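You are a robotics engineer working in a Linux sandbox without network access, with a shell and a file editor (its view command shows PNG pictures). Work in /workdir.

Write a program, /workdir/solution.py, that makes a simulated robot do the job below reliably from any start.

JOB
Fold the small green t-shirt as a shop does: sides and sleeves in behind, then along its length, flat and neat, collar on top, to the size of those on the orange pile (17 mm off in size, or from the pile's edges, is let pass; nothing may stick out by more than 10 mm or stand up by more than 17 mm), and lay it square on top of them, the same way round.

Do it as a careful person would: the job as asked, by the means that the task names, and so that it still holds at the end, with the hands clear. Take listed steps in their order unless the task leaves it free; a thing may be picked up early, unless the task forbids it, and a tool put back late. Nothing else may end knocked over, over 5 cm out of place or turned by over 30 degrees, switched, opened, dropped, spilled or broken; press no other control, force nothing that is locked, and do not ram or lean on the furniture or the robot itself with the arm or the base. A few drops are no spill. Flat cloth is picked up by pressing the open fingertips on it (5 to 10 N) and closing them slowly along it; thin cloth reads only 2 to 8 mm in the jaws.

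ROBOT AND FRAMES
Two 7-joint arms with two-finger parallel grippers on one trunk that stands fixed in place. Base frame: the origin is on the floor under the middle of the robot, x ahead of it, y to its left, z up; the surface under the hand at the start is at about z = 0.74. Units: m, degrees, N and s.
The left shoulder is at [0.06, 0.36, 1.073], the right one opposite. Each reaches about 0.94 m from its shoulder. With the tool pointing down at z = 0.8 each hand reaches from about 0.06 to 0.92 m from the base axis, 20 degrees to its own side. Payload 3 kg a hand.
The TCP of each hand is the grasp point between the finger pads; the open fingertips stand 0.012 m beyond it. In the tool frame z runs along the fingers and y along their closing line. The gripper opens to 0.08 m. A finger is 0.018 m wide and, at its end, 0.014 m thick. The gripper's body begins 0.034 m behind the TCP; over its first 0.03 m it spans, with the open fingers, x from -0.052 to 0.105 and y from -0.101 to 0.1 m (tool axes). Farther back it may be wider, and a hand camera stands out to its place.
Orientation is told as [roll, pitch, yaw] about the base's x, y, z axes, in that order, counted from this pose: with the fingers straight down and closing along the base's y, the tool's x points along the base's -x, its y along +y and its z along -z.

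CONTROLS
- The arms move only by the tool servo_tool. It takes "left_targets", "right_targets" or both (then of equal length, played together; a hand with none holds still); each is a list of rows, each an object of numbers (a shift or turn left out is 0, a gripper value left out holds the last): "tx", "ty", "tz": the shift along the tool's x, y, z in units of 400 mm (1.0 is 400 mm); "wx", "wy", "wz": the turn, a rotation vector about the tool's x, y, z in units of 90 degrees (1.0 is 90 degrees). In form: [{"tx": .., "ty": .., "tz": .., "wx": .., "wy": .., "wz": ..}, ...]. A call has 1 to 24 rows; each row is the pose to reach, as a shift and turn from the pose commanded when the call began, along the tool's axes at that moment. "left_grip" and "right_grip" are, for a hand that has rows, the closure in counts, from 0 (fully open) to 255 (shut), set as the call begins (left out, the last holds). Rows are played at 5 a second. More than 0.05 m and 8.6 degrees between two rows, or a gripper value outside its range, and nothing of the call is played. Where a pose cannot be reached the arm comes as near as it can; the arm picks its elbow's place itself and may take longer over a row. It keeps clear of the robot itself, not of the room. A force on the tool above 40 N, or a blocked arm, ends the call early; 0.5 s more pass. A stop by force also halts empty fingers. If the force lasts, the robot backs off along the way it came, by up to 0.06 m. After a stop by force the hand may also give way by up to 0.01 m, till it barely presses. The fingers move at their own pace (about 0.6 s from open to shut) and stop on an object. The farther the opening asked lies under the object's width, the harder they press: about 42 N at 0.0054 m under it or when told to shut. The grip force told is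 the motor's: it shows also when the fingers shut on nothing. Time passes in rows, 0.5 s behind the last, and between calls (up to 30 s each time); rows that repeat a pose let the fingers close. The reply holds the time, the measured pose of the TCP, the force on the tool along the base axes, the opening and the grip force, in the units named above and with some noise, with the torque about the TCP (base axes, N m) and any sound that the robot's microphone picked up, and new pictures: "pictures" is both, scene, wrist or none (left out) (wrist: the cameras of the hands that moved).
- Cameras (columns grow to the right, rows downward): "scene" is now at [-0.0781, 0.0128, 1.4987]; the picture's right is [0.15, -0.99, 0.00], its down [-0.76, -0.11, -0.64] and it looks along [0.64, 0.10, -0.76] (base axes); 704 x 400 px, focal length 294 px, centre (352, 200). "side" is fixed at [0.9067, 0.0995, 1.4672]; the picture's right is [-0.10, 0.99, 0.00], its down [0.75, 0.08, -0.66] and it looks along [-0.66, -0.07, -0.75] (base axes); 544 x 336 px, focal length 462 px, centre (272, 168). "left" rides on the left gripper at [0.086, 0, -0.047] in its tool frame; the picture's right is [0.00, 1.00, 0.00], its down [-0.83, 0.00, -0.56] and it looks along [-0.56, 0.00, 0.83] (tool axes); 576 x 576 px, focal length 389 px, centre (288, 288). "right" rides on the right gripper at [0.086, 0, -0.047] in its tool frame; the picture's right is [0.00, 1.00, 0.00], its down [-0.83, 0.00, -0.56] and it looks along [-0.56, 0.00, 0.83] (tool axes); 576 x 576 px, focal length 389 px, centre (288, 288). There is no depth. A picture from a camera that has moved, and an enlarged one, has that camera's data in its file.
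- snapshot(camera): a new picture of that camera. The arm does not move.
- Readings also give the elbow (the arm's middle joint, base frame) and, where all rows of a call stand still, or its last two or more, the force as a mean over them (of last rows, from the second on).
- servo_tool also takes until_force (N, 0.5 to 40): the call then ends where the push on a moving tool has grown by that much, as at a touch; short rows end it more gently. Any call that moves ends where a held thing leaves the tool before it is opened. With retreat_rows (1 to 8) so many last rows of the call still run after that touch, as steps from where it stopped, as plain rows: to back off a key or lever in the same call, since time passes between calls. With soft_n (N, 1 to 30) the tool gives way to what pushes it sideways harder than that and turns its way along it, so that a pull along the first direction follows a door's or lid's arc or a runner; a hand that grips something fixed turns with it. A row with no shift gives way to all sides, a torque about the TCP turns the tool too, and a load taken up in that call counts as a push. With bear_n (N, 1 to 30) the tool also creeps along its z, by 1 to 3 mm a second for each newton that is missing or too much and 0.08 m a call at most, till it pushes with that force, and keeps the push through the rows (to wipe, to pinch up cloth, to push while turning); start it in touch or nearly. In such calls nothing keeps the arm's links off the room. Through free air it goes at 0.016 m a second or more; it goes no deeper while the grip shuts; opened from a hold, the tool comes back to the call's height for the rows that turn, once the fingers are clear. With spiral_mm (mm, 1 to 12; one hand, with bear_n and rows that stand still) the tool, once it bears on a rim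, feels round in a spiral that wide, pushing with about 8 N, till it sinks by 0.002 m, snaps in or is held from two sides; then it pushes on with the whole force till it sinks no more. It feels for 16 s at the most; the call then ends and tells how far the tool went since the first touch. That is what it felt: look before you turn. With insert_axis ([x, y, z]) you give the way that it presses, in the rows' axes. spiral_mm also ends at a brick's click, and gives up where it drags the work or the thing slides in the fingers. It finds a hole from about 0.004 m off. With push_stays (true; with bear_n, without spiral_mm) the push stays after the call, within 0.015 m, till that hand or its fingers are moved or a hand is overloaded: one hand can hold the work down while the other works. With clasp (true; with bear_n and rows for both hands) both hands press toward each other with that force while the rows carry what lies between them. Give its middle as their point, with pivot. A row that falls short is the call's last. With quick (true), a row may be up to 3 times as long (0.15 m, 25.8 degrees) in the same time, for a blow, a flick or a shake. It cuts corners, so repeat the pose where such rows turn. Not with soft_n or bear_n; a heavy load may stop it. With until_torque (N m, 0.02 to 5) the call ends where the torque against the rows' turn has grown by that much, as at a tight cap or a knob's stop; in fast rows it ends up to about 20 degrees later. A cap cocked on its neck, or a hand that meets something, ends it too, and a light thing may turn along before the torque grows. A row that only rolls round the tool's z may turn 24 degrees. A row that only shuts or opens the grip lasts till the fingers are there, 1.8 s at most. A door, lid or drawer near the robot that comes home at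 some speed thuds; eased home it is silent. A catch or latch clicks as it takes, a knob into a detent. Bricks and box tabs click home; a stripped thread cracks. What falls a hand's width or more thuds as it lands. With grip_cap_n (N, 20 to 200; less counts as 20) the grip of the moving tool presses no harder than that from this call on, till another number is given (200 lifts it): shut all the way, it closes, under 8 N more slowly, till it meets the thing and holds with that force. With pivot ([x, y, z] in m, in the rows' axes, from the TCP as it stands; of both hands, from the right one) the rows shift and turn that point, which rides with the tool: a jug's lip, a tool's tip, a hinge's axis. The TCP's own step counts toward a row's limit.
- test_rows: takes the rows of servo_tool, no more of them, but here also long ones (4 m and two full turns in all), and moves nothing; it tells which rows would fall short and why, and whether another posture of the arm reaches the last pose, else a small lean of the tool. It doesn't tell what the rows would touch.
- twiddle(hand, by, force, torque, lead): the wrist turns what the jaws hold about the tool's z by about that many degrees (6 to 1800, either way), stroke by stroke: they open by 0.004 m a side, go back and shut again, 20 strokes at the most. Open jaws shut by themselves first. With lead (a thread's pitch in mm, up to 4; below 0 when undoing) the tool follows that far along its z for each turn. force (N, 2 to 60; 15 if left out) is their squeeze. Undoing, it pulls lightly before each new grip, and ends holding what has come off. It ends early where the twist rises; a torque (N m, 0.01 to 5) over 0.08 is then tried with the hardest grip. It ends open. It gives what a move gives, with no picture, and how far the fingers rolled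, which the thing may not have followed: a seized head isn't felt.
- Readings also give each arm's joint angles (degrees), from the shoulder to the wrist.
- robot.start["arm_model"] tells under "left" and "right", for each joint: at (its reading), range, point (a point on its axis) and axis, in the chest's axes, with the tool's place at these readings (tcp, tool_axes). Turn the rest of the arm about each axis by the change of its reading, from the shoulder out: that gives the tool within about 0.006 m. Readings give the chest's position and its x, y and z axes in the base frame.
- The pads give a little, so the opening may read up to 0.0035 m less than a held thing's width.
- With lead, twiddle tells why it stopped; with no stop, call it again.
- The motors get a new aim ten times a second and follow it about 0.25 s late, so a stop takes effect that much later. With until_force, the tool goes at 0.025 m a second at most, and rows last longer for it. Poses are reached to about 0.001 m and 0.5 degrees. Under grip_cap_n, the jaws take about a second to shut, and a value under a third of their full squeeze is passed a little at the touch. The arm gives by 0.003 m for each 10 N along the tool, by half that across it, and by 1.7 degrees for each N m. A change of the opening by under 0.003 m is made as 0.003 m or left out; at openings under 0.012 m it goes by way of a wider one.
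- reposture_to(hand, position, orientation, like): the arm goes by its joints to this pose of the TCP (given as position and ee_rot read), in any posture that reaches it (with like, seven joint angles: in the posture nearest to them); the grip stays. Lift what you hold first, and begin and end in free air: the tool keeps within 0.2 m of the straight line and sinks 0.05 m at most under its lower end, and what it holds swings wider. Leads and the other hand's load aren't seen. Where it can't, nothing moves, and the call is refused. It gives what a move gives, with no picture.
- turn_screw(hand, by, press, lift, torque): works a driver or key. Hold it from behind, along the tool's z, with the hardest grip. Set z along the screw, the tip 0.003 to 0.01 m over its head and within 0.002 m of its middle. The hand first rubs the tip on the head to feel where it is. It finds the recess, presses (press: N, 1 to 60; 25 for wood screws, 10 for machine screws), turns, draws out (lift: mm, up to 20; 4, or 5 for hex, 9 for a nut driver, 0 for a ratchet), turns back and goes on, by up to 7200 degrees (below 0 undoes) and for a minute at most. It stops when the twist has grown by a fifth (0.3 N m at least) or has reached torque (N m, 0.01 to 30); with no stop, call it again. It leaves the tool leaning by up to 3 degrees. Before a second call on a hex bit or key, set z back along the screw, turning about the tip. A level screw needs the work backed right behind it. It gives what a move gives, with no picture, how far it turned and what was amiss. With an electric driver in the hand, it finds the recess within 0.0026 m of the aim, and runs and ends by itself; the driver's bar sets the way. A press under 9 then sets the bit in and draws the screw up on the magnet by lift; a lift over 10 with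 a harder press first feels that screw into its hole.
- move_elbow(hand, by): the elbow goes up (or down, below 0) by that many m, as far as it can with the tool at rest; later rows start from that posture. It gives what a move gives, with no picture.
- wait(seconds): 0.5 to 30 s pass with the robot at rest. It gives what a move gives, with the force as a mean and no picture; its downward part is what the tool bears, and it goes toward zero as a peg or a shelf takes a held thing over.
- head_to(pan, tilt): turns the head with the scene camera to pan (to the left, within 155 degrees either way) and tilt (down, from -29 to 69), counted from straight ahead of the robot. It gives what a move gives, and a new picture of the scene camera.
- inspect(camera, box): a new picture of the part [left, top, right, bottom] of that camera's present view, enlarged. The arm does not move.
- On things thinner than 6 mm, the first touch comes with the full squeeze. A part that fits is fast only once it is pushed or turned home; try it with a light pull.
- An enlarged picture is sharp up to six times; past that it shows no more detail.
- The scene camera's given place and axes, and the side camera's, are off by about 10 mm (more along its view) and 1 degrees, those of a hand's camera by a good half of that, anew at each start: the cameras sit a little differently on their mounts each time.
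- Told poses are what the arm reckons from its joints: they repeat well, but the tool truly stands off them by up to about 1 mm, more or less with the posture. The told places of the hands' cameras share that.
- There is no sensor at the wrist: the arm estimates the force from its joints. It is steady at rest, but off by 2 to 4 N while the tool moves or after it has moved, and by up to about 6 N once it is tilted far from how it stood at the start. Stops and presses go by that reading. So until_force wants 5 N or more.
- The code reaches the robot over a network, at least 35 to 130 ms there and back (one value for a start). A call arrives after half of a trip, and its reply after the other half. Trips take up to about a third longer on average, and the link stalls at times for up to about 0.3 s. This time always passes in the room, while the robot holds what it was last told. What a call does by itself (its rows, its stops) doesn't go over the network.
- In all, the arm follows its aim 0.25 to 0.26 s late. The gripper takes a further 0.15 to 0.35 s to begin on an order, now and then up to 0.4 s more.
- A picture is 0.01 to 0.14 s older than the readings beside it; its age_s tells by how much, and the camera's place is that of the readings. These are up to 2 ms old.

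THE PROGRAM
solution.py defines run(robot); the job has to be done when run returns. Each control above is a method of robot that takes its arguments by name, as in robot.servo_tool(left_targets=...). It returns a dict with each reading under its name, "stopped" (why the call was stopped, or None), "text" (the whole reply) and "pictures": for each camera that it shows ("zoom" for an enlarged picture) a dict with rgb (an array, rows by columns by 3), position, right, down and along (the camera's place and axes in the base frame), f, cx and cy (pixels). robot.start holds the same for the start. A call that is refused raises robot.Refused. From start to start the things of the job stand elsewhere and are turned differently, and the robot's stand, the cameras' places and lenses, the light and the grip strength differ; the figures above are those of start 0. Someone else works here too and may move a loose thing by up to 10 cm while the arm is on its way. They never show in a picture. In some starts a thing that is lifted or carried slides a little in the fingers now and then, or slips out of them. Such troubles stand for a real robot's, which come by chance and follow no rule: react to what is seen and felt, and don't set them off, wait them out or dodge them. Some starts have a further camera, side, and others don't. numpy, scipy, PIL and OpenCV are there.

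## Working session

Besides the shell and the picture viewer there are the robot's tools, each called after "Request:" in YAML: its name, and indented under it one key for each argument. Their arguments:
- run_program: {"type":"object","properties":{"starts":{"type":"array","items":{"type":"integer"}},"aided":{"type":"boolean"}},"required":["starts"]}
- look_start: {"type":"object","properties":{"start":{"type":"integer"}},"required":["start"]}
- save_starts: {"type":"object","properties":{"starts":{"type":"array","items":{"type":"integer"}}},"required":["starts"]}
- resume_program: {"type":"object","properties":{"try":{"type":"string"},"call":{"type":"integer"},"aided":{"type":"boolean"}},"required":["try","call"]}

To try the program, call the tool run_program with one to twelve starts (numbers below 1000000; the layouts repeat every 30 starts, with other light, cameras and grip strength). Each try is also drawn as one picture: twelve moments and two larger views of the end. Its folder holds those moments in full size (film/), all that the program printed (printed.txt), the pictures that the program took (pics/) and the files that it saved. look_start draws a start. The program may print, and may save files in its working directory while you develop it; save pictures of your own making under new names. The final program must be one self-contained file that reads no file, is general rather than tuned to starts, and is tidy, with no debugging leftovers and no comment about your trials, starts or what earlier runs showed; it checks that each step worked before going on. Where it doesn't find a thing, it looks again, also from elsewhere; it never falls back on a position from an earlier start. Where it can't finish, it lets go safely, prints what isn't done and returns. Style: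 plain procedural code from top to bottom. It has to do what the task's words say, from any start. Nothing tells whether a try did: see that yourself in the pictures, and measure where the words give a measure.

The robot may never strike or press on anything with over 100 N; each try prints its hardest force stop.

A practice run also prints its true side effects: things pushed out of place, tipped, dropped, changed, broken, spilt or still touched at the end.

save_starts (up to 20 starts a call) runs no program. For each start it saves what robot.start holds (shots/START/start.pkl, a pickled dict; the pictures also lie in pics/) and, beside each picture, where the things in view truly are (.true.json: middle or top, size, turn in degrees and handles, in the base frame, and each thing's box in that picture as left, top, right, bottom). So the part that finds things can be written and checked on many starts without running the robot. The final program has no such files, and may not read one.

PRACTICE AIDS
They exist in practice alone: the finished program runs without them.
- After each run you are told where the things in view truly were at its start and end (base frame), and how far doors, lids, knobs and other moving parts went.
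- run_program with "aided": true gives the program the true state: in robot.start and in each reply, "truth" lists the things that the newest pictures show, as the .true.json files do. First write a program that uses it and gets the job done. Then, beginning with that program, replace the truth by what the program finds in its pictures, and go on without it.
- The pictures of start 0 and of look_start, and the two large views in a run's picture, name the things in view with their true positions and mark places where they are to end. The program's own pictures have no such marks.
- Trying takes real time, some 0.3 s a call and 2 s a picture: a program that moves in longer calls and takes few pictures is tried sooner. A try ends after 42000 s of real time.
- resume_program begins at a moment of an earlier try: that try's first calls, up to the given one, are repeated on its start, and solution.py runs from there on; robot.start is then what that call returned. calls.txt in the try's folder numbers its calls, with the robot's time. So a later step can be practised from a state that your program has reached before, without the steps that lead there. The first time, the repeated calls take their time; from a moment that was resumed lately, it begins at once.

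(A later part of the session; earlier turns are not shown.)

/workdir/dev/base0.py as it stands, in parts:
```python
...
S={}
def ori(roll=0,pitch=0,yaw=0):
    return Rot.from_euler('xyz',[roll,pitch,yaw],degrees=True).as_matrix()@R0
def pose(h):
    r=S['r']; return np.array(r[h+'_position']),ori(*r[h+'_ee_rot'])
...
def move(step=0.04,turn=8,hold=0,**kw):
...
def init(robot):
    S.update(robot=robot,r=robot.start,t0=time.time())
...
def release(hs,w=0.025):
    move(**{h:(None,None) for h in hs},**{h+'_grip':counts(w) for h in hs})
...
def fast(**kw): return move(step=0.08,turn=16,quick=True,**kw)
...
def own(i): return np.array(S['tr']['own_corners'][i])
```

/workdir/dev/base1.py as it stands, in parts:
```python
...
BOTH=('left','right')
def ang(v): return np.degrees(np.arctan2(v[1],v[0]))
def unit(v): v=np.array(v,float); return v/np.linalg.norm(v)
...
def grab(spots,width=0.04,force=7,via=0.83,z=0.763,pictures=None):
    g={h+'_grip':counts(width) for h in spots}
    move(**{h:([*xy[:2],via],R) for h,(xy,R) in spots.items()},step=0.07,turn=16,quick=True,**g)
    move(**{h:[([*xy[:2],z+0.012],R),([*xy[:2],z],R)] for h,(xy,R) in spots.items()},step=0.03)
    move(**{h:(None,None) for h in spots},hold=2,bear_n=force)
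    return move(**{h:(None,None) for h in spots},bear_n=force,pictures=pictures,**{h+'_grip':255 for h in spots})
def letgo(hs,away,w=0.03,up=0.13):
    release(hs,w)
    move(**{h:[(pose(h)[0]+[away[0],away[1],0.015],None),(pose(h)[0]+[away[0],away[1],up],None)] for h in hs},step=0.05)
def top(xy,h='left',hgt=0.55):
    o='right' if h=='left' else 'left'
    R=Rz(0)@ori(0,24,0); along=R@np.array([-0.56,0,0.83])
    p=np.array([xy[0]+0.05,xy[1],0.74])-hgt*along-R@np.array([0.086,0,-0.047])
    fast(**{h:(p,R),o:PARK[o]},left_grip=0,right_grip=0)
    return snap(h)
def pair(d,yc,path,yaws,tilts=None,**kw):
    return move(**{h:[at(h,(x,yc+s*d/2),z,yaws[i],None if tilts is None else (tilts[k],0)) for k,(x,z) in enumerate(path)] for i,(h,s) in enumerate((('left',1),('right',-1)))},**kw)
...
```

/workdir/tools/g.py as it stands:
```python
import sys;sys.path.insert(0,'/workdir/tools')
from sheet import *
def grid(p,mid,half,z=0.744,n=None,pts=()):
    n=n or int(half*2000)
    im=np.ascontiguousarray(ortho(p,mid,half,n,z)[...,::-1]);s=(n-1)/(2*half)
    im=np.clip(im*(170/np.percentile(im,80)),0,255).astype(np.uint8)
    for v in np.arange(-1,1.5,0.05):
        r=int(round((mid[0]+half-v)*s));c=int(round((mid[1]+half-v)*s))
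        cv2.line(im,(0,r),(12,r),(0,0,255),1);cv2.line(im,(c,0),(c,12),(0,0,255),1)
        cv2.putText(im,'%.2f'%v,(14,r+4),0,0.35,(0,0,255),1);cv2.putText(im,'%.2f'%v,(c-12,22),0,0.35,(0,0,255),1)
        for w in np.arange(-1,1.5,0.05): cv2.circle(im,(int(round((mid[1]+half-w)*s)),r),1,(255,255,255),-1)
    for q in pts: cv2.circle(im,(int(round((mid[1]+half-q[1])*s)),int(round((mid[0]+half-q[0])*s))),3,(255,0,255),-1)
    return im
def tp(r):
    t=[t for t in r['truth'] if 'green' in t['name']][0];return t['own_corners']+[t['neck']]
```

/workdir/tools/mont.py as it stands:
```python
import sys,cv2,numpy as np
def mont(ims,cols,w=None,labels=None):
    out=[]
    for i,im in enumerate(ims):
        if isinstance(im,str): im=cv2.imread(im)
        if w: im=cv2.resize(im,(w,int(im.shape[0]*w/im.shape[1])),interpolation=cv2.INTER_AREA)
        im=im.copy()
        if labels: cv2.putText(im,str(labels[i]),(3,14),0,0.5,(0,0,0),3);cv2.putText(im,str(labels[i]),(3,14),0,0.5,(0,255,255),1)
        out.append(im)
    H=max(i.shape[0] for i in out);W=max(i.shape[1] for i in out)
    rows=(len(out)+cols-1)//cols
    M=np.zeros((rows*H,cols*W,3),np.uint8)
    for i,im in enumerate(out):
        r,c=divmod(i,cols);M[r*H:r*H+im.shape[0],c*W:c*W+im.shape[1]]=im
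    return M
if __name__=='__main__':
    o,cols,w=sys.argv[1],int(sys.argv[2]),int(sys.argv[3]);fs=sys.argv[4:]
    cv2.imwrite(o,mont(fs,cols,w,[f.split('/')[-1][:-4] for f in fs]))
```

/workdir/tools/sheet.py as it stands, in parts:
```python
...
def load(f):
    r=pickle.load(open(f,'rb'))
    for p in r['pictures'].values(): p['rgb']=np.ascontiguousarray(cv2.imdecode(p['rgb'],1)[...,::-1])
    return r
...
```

View /workdir/view/a.png

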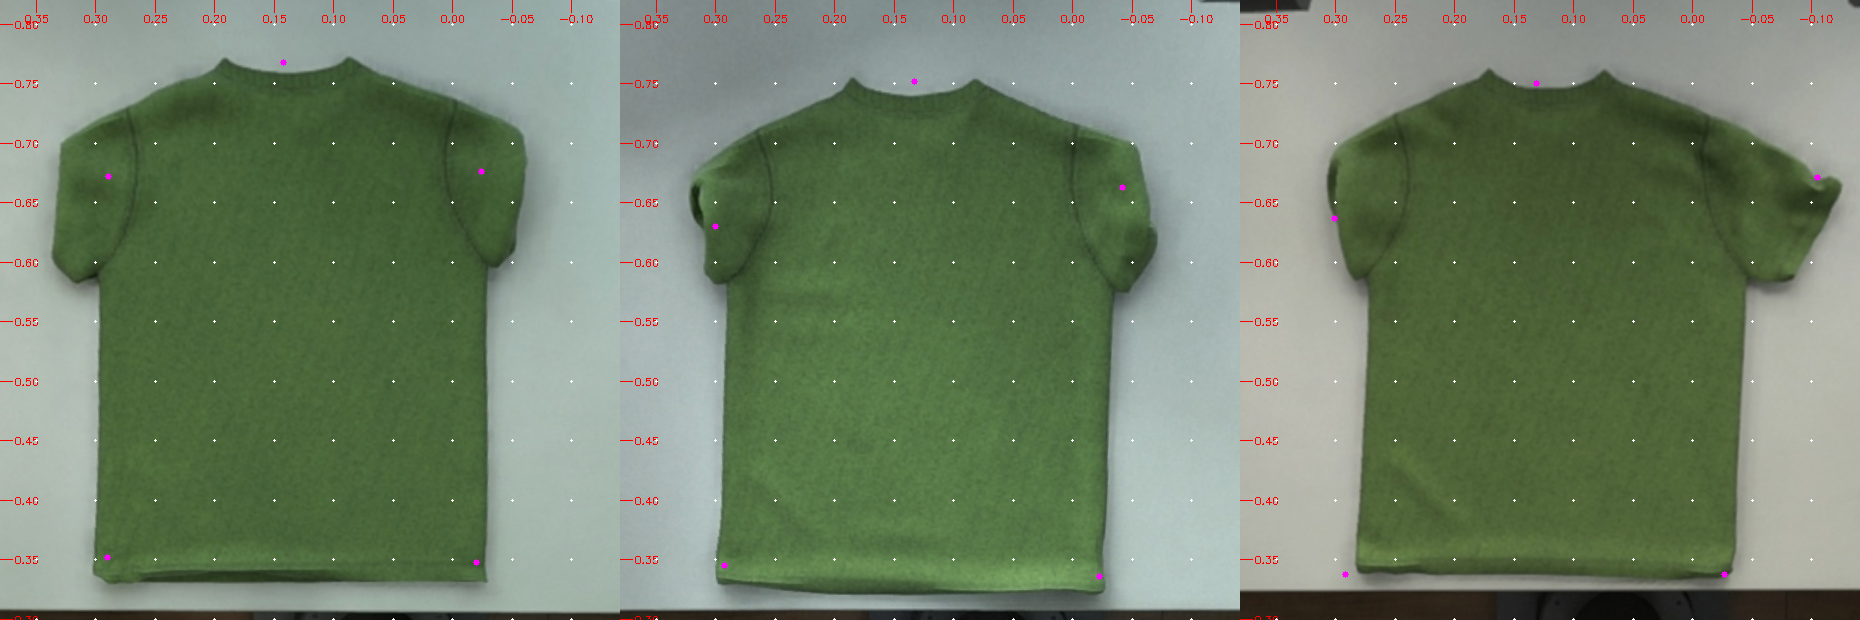

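```bash
cd /workdir; cat > dev/e7.py <<'E'
def frame():
    a,b=own(0)[:2],own(1)[:2]
    if a[1]<b[1]: a,b=b,a
    n=np.array(S['tr']['neck'][:2]); ev=unit((a+b)/2-n); eu=np.array([ev[1],-ev[0]])
    return n,eu,ev
def arc(p0,p1,hgt,n=8,z1=0.768):
    return [(p0+(p1-p0)*(1-np.cos(t))/2, 0.757+(z1-0.757)*t/np.pi+hgt*np.sin(t)) for t in np.linspace(0,np.pi,n+1)[1:]]
def run(robot):
    init(robot)
    S['r']=robot.wait(seconds=0.5); S['n']=100
    top([0.58,0.13])
    n,eu,ev=frame(); P=lambda u,v:n+u*eu+v*ev
    phi=ang(eu)-90; a=0.098
    for s,far,near in((1,'left','right'),(-1,'right','left')):
        us={far:(0.172,0.115),near:(0.150,0.405)}
        fast(**{h:([*P(s*us[h][0],us[h][1]),0.93],ori(0,0,phi)) for h in us})
        grab({h:(P(s*u,v),ori(0,0,phi)) for h,(u,v) in us.items()},width=0.03,via=0.8,pictures='both')
        move(**{h:[([*p,z],None) for p,z in arc(P(s*u,v),P(s*(2*a-u),v),(u-a)*0.9,z1=0.772)] for h,(u,v) in us.items()},step=0.03,pictures='both')
        letgo(BOTH,-s*0.015*eu,w=0.02)
        top([0.58,0.13])
    us={'left':0.068,'right':-0.068}; yaw={'left':phi-90,'right':phi+90}
    R={h:ori(0,0,yaw[h])@Rot.from_euler('y',0,degrees=True).as_matrix() for h in us}
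    grab({h:(P(u,0.412),R[h]) for h,u in us.items()},width=0.035,z=0.772,pictures='both')
    move(**{h:[([*p,z],None) for p,z in arc(P(u,0.412),P(u,0.05),0.16,n=12,z1=0.78)] for h,u in us.items()},step=0.05,pictures='both')
    letgo(BOTH,-0.015*ev,w=0.02)
    top([0.58,0.13])
E
cat dev/base0.py dev/base1.py dev/e7.py > solution.py
```

```text
(no output)
```

Request:
resume_program:
  try: "008_start60"
  call: 42
  aided: true

```text
start 60: the program ran to its end; ended at 149 s after 32 calls; force stops 0; side effects: none; picture: runs/009_start60/film.png
truly, at the start (base frame, m): small green t-shirt middle [0.542, 0.08, 0.766], its own corners (two of the hem, then the upper outer ends) [[0.559, 0.072, 0.741], [0.529, 0.132, 0.741], [0.51, 0.169, 0.745], [0.603, 0.002, 0.741]], the middle of its top edge [0.549, 0.194, 0.741], 24% lying open; folded orange t-shirt middle [0.535, -0.307, 0.771], turned -101.0 degrees; folded orange t-shirt middle [0.545, -0.309, 0.75], turned -103.0 degrees
truly, at the end (base frame, m): small green t-shirt middle [0.609, 0.145, 0.755], its own corners (two of the hem, then the upper outer ends) [[0.458, 0.225, 0.742], [0.67, 0.196, 0.785], [0.626, 0.173, 0.758], [0.664, 0.116, 0.765]], the middle of its top edge [0.749, 0.131, 0.742], 32% lying open; folded orange t-shirt middle [0.535, -0.307, 0.771], turned -101.0 degrees; folded orange t-shirt middle [0.545, -0.309, 0.75], turned -103.0 degrees
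```

```bash
cd /workdir; ls runs | tail -3
```

```text
008_start60
008_start90
009_start60
```

```bash
cd /workdir; grep -v '^    q' runs/009_start60/log.txt | cut -c1-210 | sed 's/own_corners//' ; python tools/sheet.py view/a.png '009_start60' 6 320 tsw
```

```text
[101] servo t=90.5 wall=1 stop=None l:[0.5938, 0.1302, 1.2048] [0.3, 24.0, -0.1] F[1.4, 0.9, -0.6] w0.0801 r:[0.4001, -0.4503, 1.0505] [0.1, 0.1, 0.1] F[-0.6, 1.6, 0.3] w0.0798
[102] snap left t=90.5 wall=2 stop=None l:[0.5938, 0.1302, 1.2048] [0.3, 24.0, -0.1] F[1.4, 0.9, -0.6] w0.0801 r:[0.4001, -0.4503, 1.0505] [0.1, 0.1, 0.1] F[-0.6, 1.6, 0.3] w0.0798
    truth {'': [[0.336, -0.022, 0.744], [0.345, 0.293, 0.751], [0.63, 0.3, 0.741], [0.663, -0.042, 0.741]], 'neck': [0.752, 0.133, 0.742], 'lies_open': 0.91, 'top_z': 0.774}
[103] servo t=94.1 wall=3 stop=None l:[0.6373, 0.3037, 0.9293] [-0.3, 0.1, -0.2] F[-0.6, 1.5, -0.1] w0.0801 r:[0.3508, 0.2856, 0.9292] [-0.2, -0.2, -0.5] F[-1.3, -1.0, -1.9] w0.0798
[104] servo t=96.5 wall=5 stop=None l:[0.6385, 0.3073, 0.8002] [0.0, 0.0, -0.3] F[0.2, -0.6, -1.1] w0.03 r:[0.347, 0.2856, 0.799] [0.2, -0.1, -0.1] F[-0.1, 0.3, -1.2] w0.0303
[105] servo t=97.5 wall=8 stop=None l:[0.6375, 0.3059, 0.7631] [-0.1, -0.1, -0.3] F[-0.5, 0.4, 0.2] w0.03 r:[0.3483, 0.2848, 0.763] [0.0, 0.3, -0.6] F[-0.7, 0.0, -1.1] w0.0303
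[106] servo t=98.8 wall=18 stop=None l:[0.6381, 0.3064, 0.7586] [-0.2, -0.1, -0.3] F[-1.2, -0.1, 4.7] w0.03 r:[0.3481, 0.2857, 0.7548] [-0.1, 0.2, -0.6] F[0.4, 2.4, 2.2] w0.0303
[107] servo t=100.8 wall=34 stop=None l:[0.6381, 0.306, 0.7585] [0.1, -0.1, -0.2] F[0.0, -0.1, 6.2] w0.0027 r:[0.3482, 0.2859, 0.7546] [-0.1, 0.2, -0.6] F[0.3, 0.6, 7.3] w0.0027
    truth {'': [[0.33, -0.009, 0.745], [0.341, 0.287, 0.752], [0.634, 0.307, 0.74], [0.657, -0.041, 0.741]], 'neck': [0.75, 0.134, 0.742], 'lies_open': 0.91, 'top_z': 0.774}
[108] servo t=103.1 wall=51 stop=None l:[0.6362, 0.1574, 0.7687] [0.0, -0.2, -0.5] F[1.1, 0.7, 0.4] w0.0027 r:[0.3471, 0.1813, 0.7685] [-0.1, 0.2, -0.6] F[0.8, 1.6, 0.1] w0.0027
    truth {'': [[0.331, -0.01, 0.745], [0.34, 0.182, 0.766], [0.63, 0.173, 0.755], [0.657, -0.041, 0.741]], 'neck': [0.751, 0.133, 0.742], 'lies_open': 0.7, 'top_z': 0.775}
[109] servo t=104.4 wall=63 stop=None l:[0.636, 0.1576, 0.7686] [0.0, -0.1, -0.5] F[1.1, 0.5, 0.1] w0.0198 r:[0.347, 0.1805, 0.7677] [-0.1, 0.2, -0.6] F[0.8, 1.0, 0.0] w0.0195
[110] servo t=106.0 wall=72 stop=None l:[0.636, 0.1425, 0.8989] [0.0, -0.2, -0.5] F[0.3, -0.7, -1.1] w0.0198 r:[0.3469, 0.1655, 0.8986] [-0.1, 0.2, -0.6] F[1.5, -0.2, -1.9] w0.0195
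[111] servo t=108.5 wall=74 stop=None l:[0.5935, 0.1298, 1.2044] [0.1, 24.0, 0.0] F[1.8, 0.3, -0.1] w0.0801 r:[0.3997, -0.4493, 1.0499] [0.0, 0.0, 0.1] F[-0.6, 0.4, 0.3] w0.0801
[112] snap left t=108.5 wall=74 stop=None l:[0.5935, 0.1298, 1.2044] [0.1, 24.0, 0.0] F[1.8, 0.3, -0.1] w0.0801 r:[0.3997, -0.4493, 1.0499] [0.0, 0.0, 0.1] F[-0.6, 0.4, 0.3] w0.0801
    truth {'': [[0.331, -0.01, 0.745], [0.341, 0.163, 0.768], [0.631, 0.176, 0.763], [0.657, -0.041, 0.741]], 'neck': [0.751, 0.133, 0.742], 'lies_open': 0.7, 'top_z': 0.782}
[113] servo t=111.5 wall=76 stop=None l:[0.3464, -0.0152, 0.9305] [-0.3, 0.2, -0.4] F[1.4, 0.1, 0.2] w0.0801 r:[0.6373, -0.0396, 0.9309] [0.0, -0.1, -0.2] F[-0.4, 1.8, -0.7] w0.0801
[114] servo t=113.8 wall=78 stop=None l:[0.3461, -0.014, 0.7998] [0.4, 0.1, -0.4] F[1.3, 1.1, -0.1] w0.0297 r:[0.6358, -0.0379, 0.7989] [-0.1, 0.0, -0.5] F[-1.3, 1.8, -0.3] w0.0306
[115] servo t=114.8 wall=84 stop=None l:[0.3462, -0.0145, 0.7635] [-0.1, -0.2, -0.4] F[0.2, 0.6, -0.6] w0.03 r:[0.6353, -0.0383, 0.7634] [-0.1, 0.0, -0.5] F[-1.4, 1.9, -0.1] w0.0306
[116] servo t=116.1 wall=97 stop=None l:[0.3457, -0.0149, 0.7558] [0.0, -0.2, -0.4] F[0.0, 0.5, 2.7] w0.03 r:[0.6361, -0.0378, 0.756] [0.0, -0.1, -0.5] F[-1.3, 2.2, 4.0] w0.0303
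[117] servo t=118.4 wall=126 stop=None l:[0.3468, -0.0147, 0.7555] [0.1, -0.3, -0.3] F[1.4, 0.7, 6.0] w0.0 r:[0.6366, -0.037, 0.7558] [0.4, -0.2, -0.5] F[-0.9, 0.3, 7.0] w0.0042
    truth {'': [[0.323, -0.019, 0.742], [0.338, 0.146, 0.766], [0.628, 0.173, 0.764], [0.664, -0.038, 0.749]], 'neck': [0.747, 0.129, 0.742], 'lies_open': 0.69, 'top_z': 0.782}
[118] servo t=120.9 wall=151 stop=None l:[0.3462, 0.0904, 0.7683] [0.0, -0.2, -0.3] F[0.6, -0.6, 0.0] w0.0 r:[0.6357, 0.1084, 0.7673] [0.2, 0.1, -0.5] F[-0.5, 0.4, 1.2] w0.0042
    truth {'': [[0.36, -0.018, 0.742], [0.339, 0.145, 0.766], [0.628, 0.173, 0.764], [0.663, 0.108, 0.759]], 'neck': [0.749, 0.131, 0.742], 'lies_open': 0.51, 'top_z': 0.785}
[119] servo t=122.2 wall=161 stop=None l:[0.3461, 0.0903, 0.7684] [0.0, -0.2, -0.4] F[0.6, -0.5, 0.0] w0.0201 r:[0.6358, 0.1086, 0.7677] [0.2, 0.1, -0.5] F[-0.8, 0.7, 1.0] w0.0201
[120] servo t=123.6 wall=171 stop=None l:[0.3464, 0.1059, 0.8973] [0.1, -0.3, -0.3] F[0.9, 0.6, -0.4] w0.0201 r:[0.6357, 0.1239, 0.8965] [0.2, 0.1, -0.5] F[-0.7, 0.0, -1.5] w0.0201
[121] servo t=126.7 wall=173 stop=None l:[0.5946, 0.1319, 1.2044] [-0.2, 24.0, 0.2] F[1.2, 0.2, -0.7] w0.0801 r:[0.3998, -0.4498, 1.051] [-0.2, 0.1, 0.0] F[-0.9, 1.3, 0.6] w0.0798
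[122] snap left t=126.7 wall=174 stop=None l:[0.5946, 0.1319, 1.2044] [-0.2, 24.0, 0.2] F[1.2, 0.2, -0.7] w0.0801 r:[0.3998, -0.4498, 1.051] [-0.2, 0.1, 0.0] F[-0.9, 1.3, 0.6] w0.0798
    truth {'': [[0.36, -0.018, 0.742], [0.339, 0.145, 0.766], [0.628, 0.174, 0.764], [0.664, 0.116, 0.764]], 'neck': [0.749, 0.131, 0.742], 'lies_open': 0.51, 'top_z': 0.786}
[123] servo t=129.4 wall=176 stop=None l:[0.3391, 0.2041, 0.8303] [-0.1, 0.0, -90.5] F[0.9, 0.2, -0.9] w0.0348 r:[0.34, 0.0676, 0.8314] [-0.1, 0.0, 89.8] F[-1.5, -0.3, -1.3] w0.0351
[124] servo t=131.5 wall=178 stop=None l:[0.3404, 0.203, 0.772] [-0.2, 0.1, -90.3] F[1.9, -0.4, -0.4] w0.0348 r:[0.3399, 0.0674, 0.7715] [-0.1, -0.3, 89.7] F[0.4, 0.7, 0.9] w0.0351
[125] servo t=132.7 wall=185 stop=None l:[0.3409, 0.2031, 0.7654] [-0.2, 0.1, -90.3] F[1.7, -0.4, 0.0] w0.0348 r:[0.3399, 0.0673, 0.7654] [-0.1, -0.3, 89.7] F[0.9, 1.8, 0.7] w0.0351
[126] servo t=135.3 wall=207 stop=None l:[0.3408, 0.2029, 0.7598] [0.0, 0.0, -90.3] F[1.2, -0.5, 5.9] w0.0018 r:[0.3403, 0.0677, 0.7548] [-0.1, -0.3, 89.7] F[-1.9, -0.9, 6.0] w0.0
    truth {'': [[0.36, -0.018, 0.742], [0.337, 0.147, 0.765], [0.628, 0.174, 0.764], [0.664, 0.116, 0.764]], 'neck': [0.749, 0.131, 0.742], 'lies_open': 0.51, 'top_z': 0.786}
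[127] servo t=141.8 wall=260 stop=None l:[0.7023, 0.2001, 0.7774] [-0.1, 0.0, -90.5] F[0.5, 0.1, -0.7] w0.0018 r:[0.7012, 0.0648, 0.7782] [-0.1, -0.3, 89.7] F[-0.3, 2.0, -0.9] w0.0
    truth {'': [[0.462, 0.222, 0.742], [0.677, 0.194, 0.784], [0.628, 0.175, 0.757], [0.664, 0.117, 0.765]], 'neck': [0.749, 0.131, 0.742], 'lies_open': 0.31, 'top_z': 0.792}
[128] servo t=143.1 wall=270 stop=None l:[0.7023, 0.2001, 0.7774] [-0.1, 0.0, -90.5] F[0.6, 0.1, -0.7] w0.0198 r:[0.7012, 0.0648, 0.7782] [-0.1, -0.3, 89.7] F[-0.3, 2.0, -0.9] w0.0201
[129] servo t=145.3 wall=279 stop=None l:[0.7179, 0.2, 0.9064] [-0.1, 0.0, -90.4] F[1.1, 1.3, 0.0] w0.0198 r:[0.7164, 0.0649, 0.9074] [-0.1, -0.3, 89.7] F[-0.6, 0.4, -0.4] w0.0201
[130] servo t=148.6 wall=281 stop=None l:[0.5933, 0.1301, 1.2045] [-0.1, 24.1, 0.0] F[1.3, 1.3, 0.1] w0.0798 r:[0.3996, -0.4496, 1.0525] [-0.1, 0.1, -0.1] F[0.5, 2.4, -0.7] w0.0795
[131] snap left t=148.6 wall=281 stop=None l:[0.5933, 0.1301, 1.2045] [-0.1, 24.1, 0.0] F[1.3, 1.3, 0.1] w0.0798 r:[0.3996, -0.4496, 1.0525] [-0.1, 0.1, -0.1] F[0.5, 2.4, -0.7] w0.0795
    truth {'': [[0.458, 0.225, 0.742], [0.67, 0.196, 0.785], [0.626, 0.173, 0.758], [0.664, 0.116, 0.765]], 'neck': [0.749, 0.131, 0.742], 'lies_open': 0.32, 'top_z': 0.793}
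```

View /workdir/view/a.png

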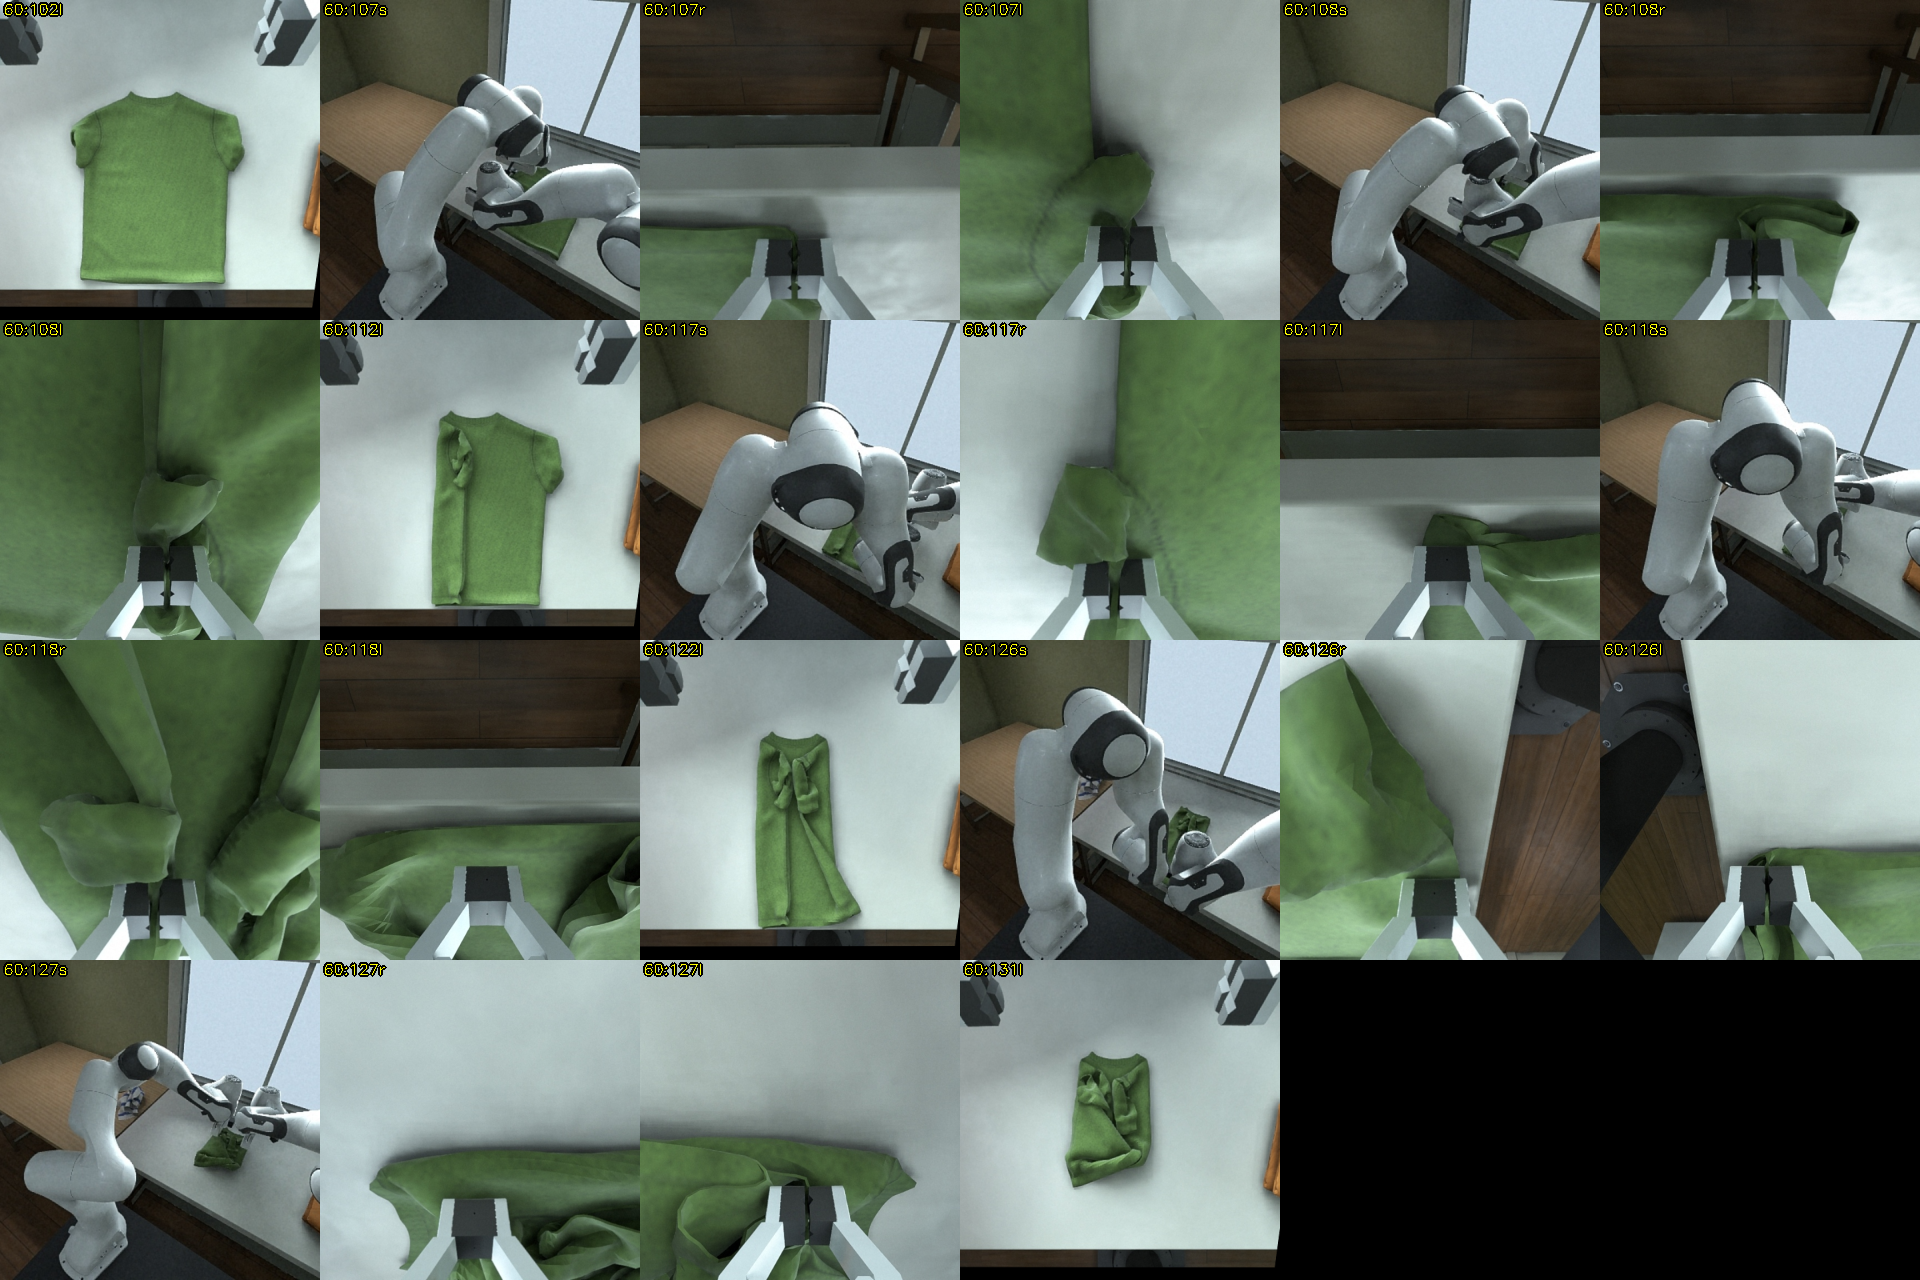

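```bash
cd /workdir; python - <<'E'
import sys;sys.path.insert(0,'tools')
from g import *
ims=[]
for n in(112,122):
    r=load(f'runs/009_start60/r{n}.pkl');ims.append(grid(r['pictures']['left'],(0.54,0.13),0.24,n=640,pts=tp(r)))
r=load(f'runs/009_start60/r108.pkl');ims.append(cv2.resize(r['pictures']['right']['rgb'][200:520,200:520,::-1],(640,640),interpolation=cv2.INTER_CUBIC))
cv2.imwrite('view/a.png',np.hstack(ims))
E
```

```text
(no output)
```

View /workdir/view/a.png

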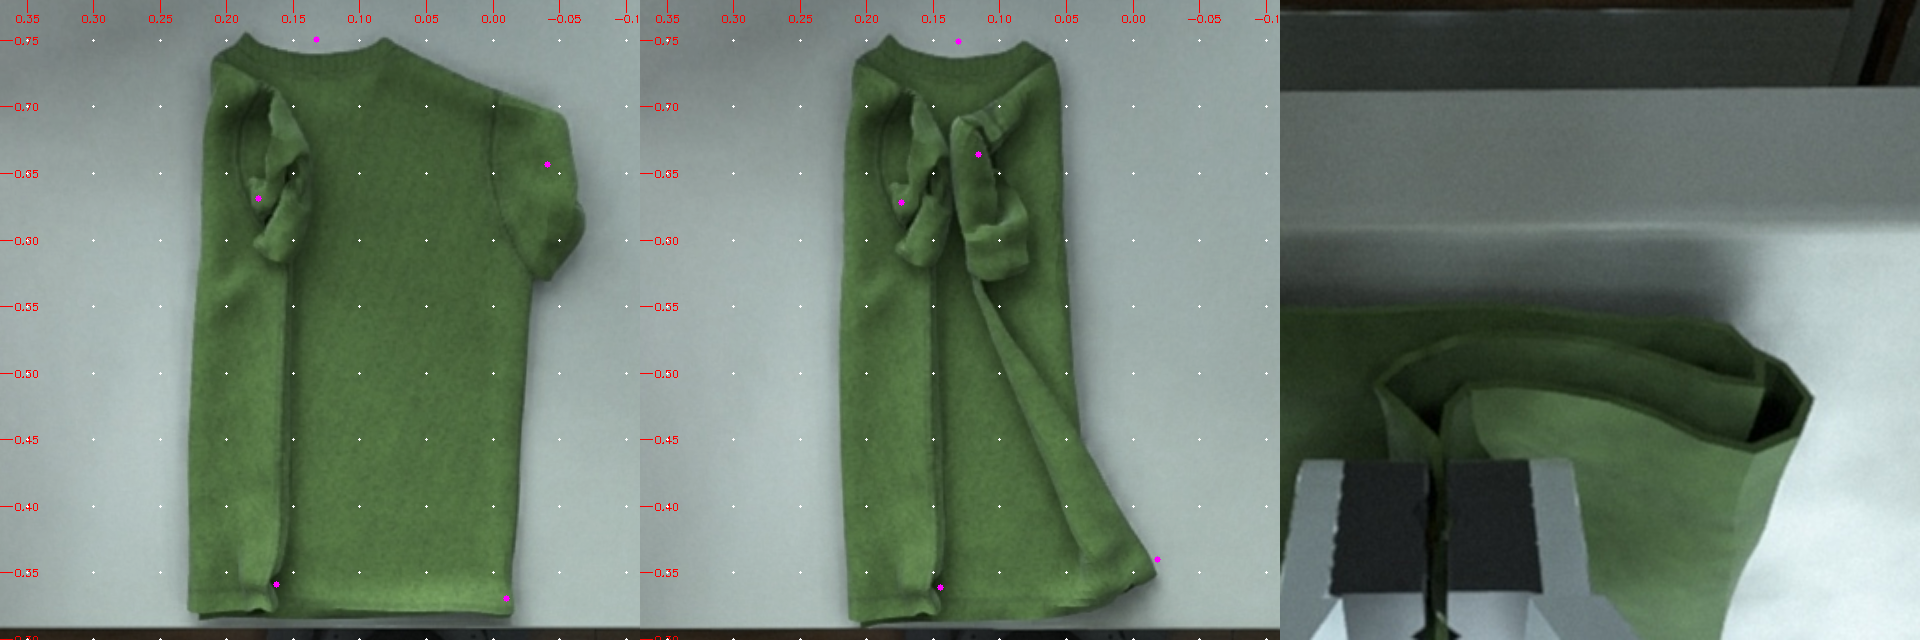

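View /workdir/runs/009_start60/film.png

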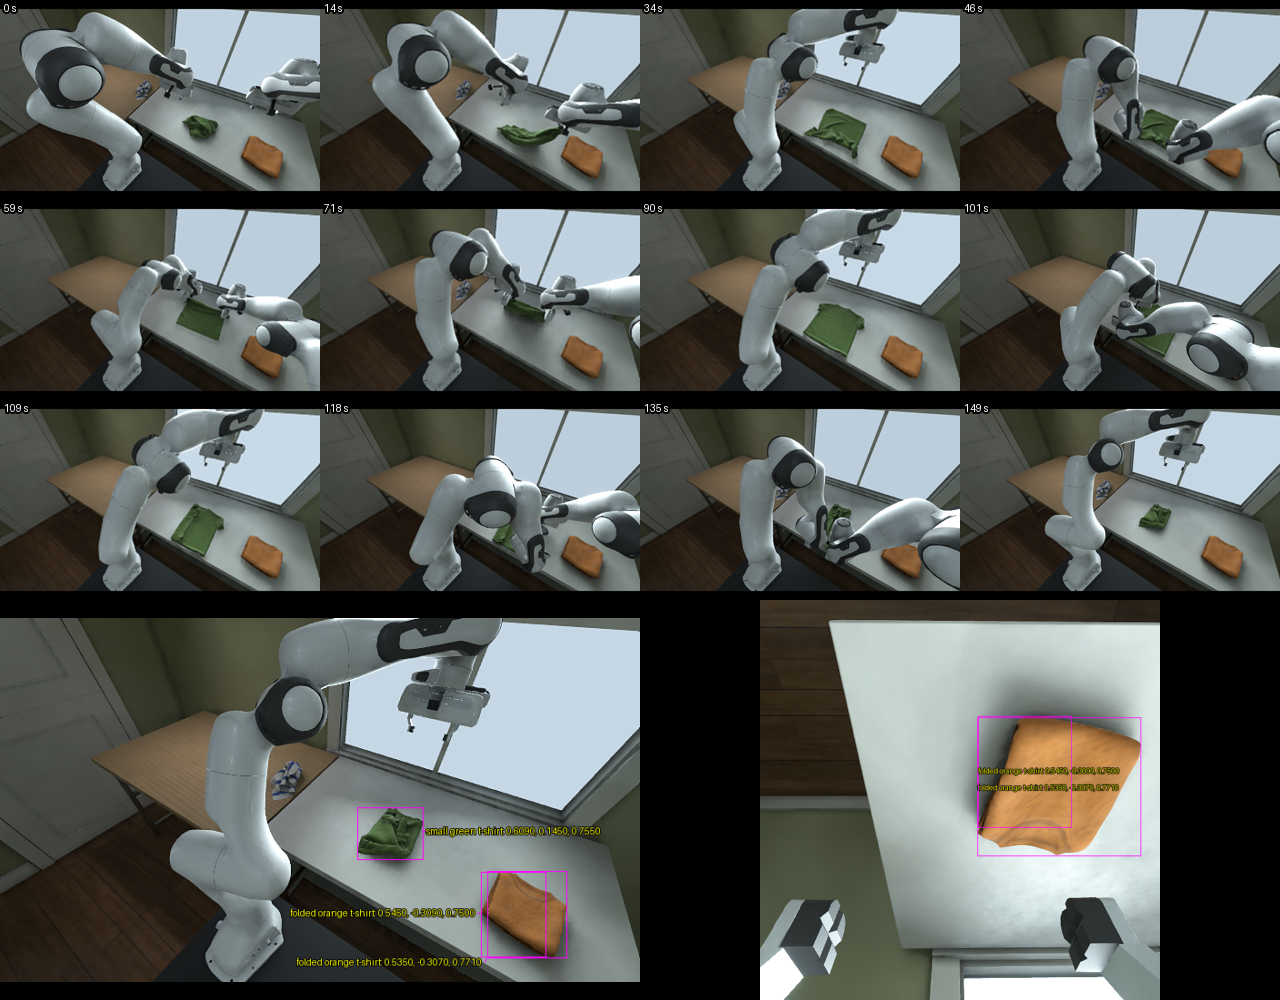

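```bash
cd /workdir; cat > dev/e8.py <<'E'
def wipeoff(hs,away,w=0.02,z=None):
    release(hs,w)
    move(**{h:[(pose(h)[0]+[away[0],away[1],0],None),(pose(h)[0]+[away[0],away[1],0.12],None)] for h in hs},step=0.03)
def run(robot):
    init(robot)
    S['r']=robot.wait(seconds=0.5); S['n']=100; yc=0.13
    top([0.58,0.13])
    a,b=own(0)[:2],own(1)[:2]
    if a[1]<b[1]: a,b=b,a
    eu=unit(a-b); ev=-np.array([-eu[1],eu[0]])
    a,b=a-0.018*eu-0.010*ev,b+0.018*eu-0.010*ev
    phi=ang(a-b)-90
    grab({'left':(a,ori(0,0,phi-90)),'right':(b,ori(0,0,phi+90))},pictures='wrist')
    d=np.linalg.norm(a-b)
    move(**{h:(pose(h)[0]+[-0.1,0,0.15],None) for h in BOTH},step=0.05)
    pair(d,yc,[(0.5,1.15),(0.62,1.22)],(-90,90),step=0.05,pictures='scene')
    pair(d,yc,[(0.84,1.22)],(-90,90),step=0.04,hold=3,pictures='scene')
    pair(d,yc,[(0.82,1.13),(0.46,0.80),(0.40,0.765),(0.37,0.759)],(-90,90),step=0.05,pictures='wrist')
    wipeoff(BOTH,(-0.045,0))
    top([0.58,yc])
E
cat dev/base0.py dev/base1.py dev/e8.py > solution.py; sed -n 15,19p runs/008_start60/calls.txt
```

```text
15 31.3 s servo_tool
16 34.1 s servo_tool
17 34.3 s snapshot
18 37.3 s servo_tool
19 39.3 s servo_tool
```

Request:
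resume_program:
  try: "008_start60"
  call: 17
  aided: true

```text
start 60: the program ran to its end; ended at 66 s after 15 calls; force stops 0; side effects: none; picture: runs/010_start60/film.png
truly, at the start (base frame, m): small green t-shirt middle [0.542, 0.08, 0.766], its own corners (two of the hem, then the upper outer ends) [[0.559, 0.072, 0.741], [0.529, 0.132, 0.741], [0.51, 0.169, 0.745], [0.603, 0.002, 0.741]], the middle of its top edge [0.549, 0.194, 0.741], 24% lying open; folded orange t-shirt middle [0.535, -0.307, 0.771], turned -101.0 degrees; folded orange t-shirt middle [0.545, -0.309, 0.75], turned -103.0 degrees
truly, at the end (base frame, m): small green t-shirt middle [0.55, 0.158, 0.744], its own corners (two of the hem, then the upper outer ends) [[0.337, -0.013, 0.744], [0.379, 0.283, 0.75], [0.65, 0.397, 0.749], [0.678, -0.05, 0.749]], the middle of its top edge [0.746, 0.176, 0.742], 91% lying open; folded orange t-shirt middle [0.535, -0.307, 0.771], turned -101.0 degrees; folded orange t-shirt middle [0.545, -0.309, 0.75], turned -103.0 degrees
```

```bash
cd /workdir; grep -A1 snap runs/010_start60/log.txt | grep truth;  python tools/sheet.py view/a.png '010_start60' 4 450 tsw
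```

```text
    truth {'own_corners': [[0.668, -0.079, 0.745], [0.659, 0.209, 0.742], [0.351, 0.276, 0.753], [0.394, -0.072, 0.759]], 'neck': [0.471, 0.096, 0.746], 'lies_open': 0.65, 'top_z': 0.784}
    truth {'own_corners': [[0.337, -0.013, 0.744], [0.379, 0.283, 0.75], [0.65, 0.397, 0.749], [0.678, -0.05, 0.749]], 'neck': [0.746, 0.176, 0.742], 'lies_open': 0.91, 'top_z': 0.762}
```

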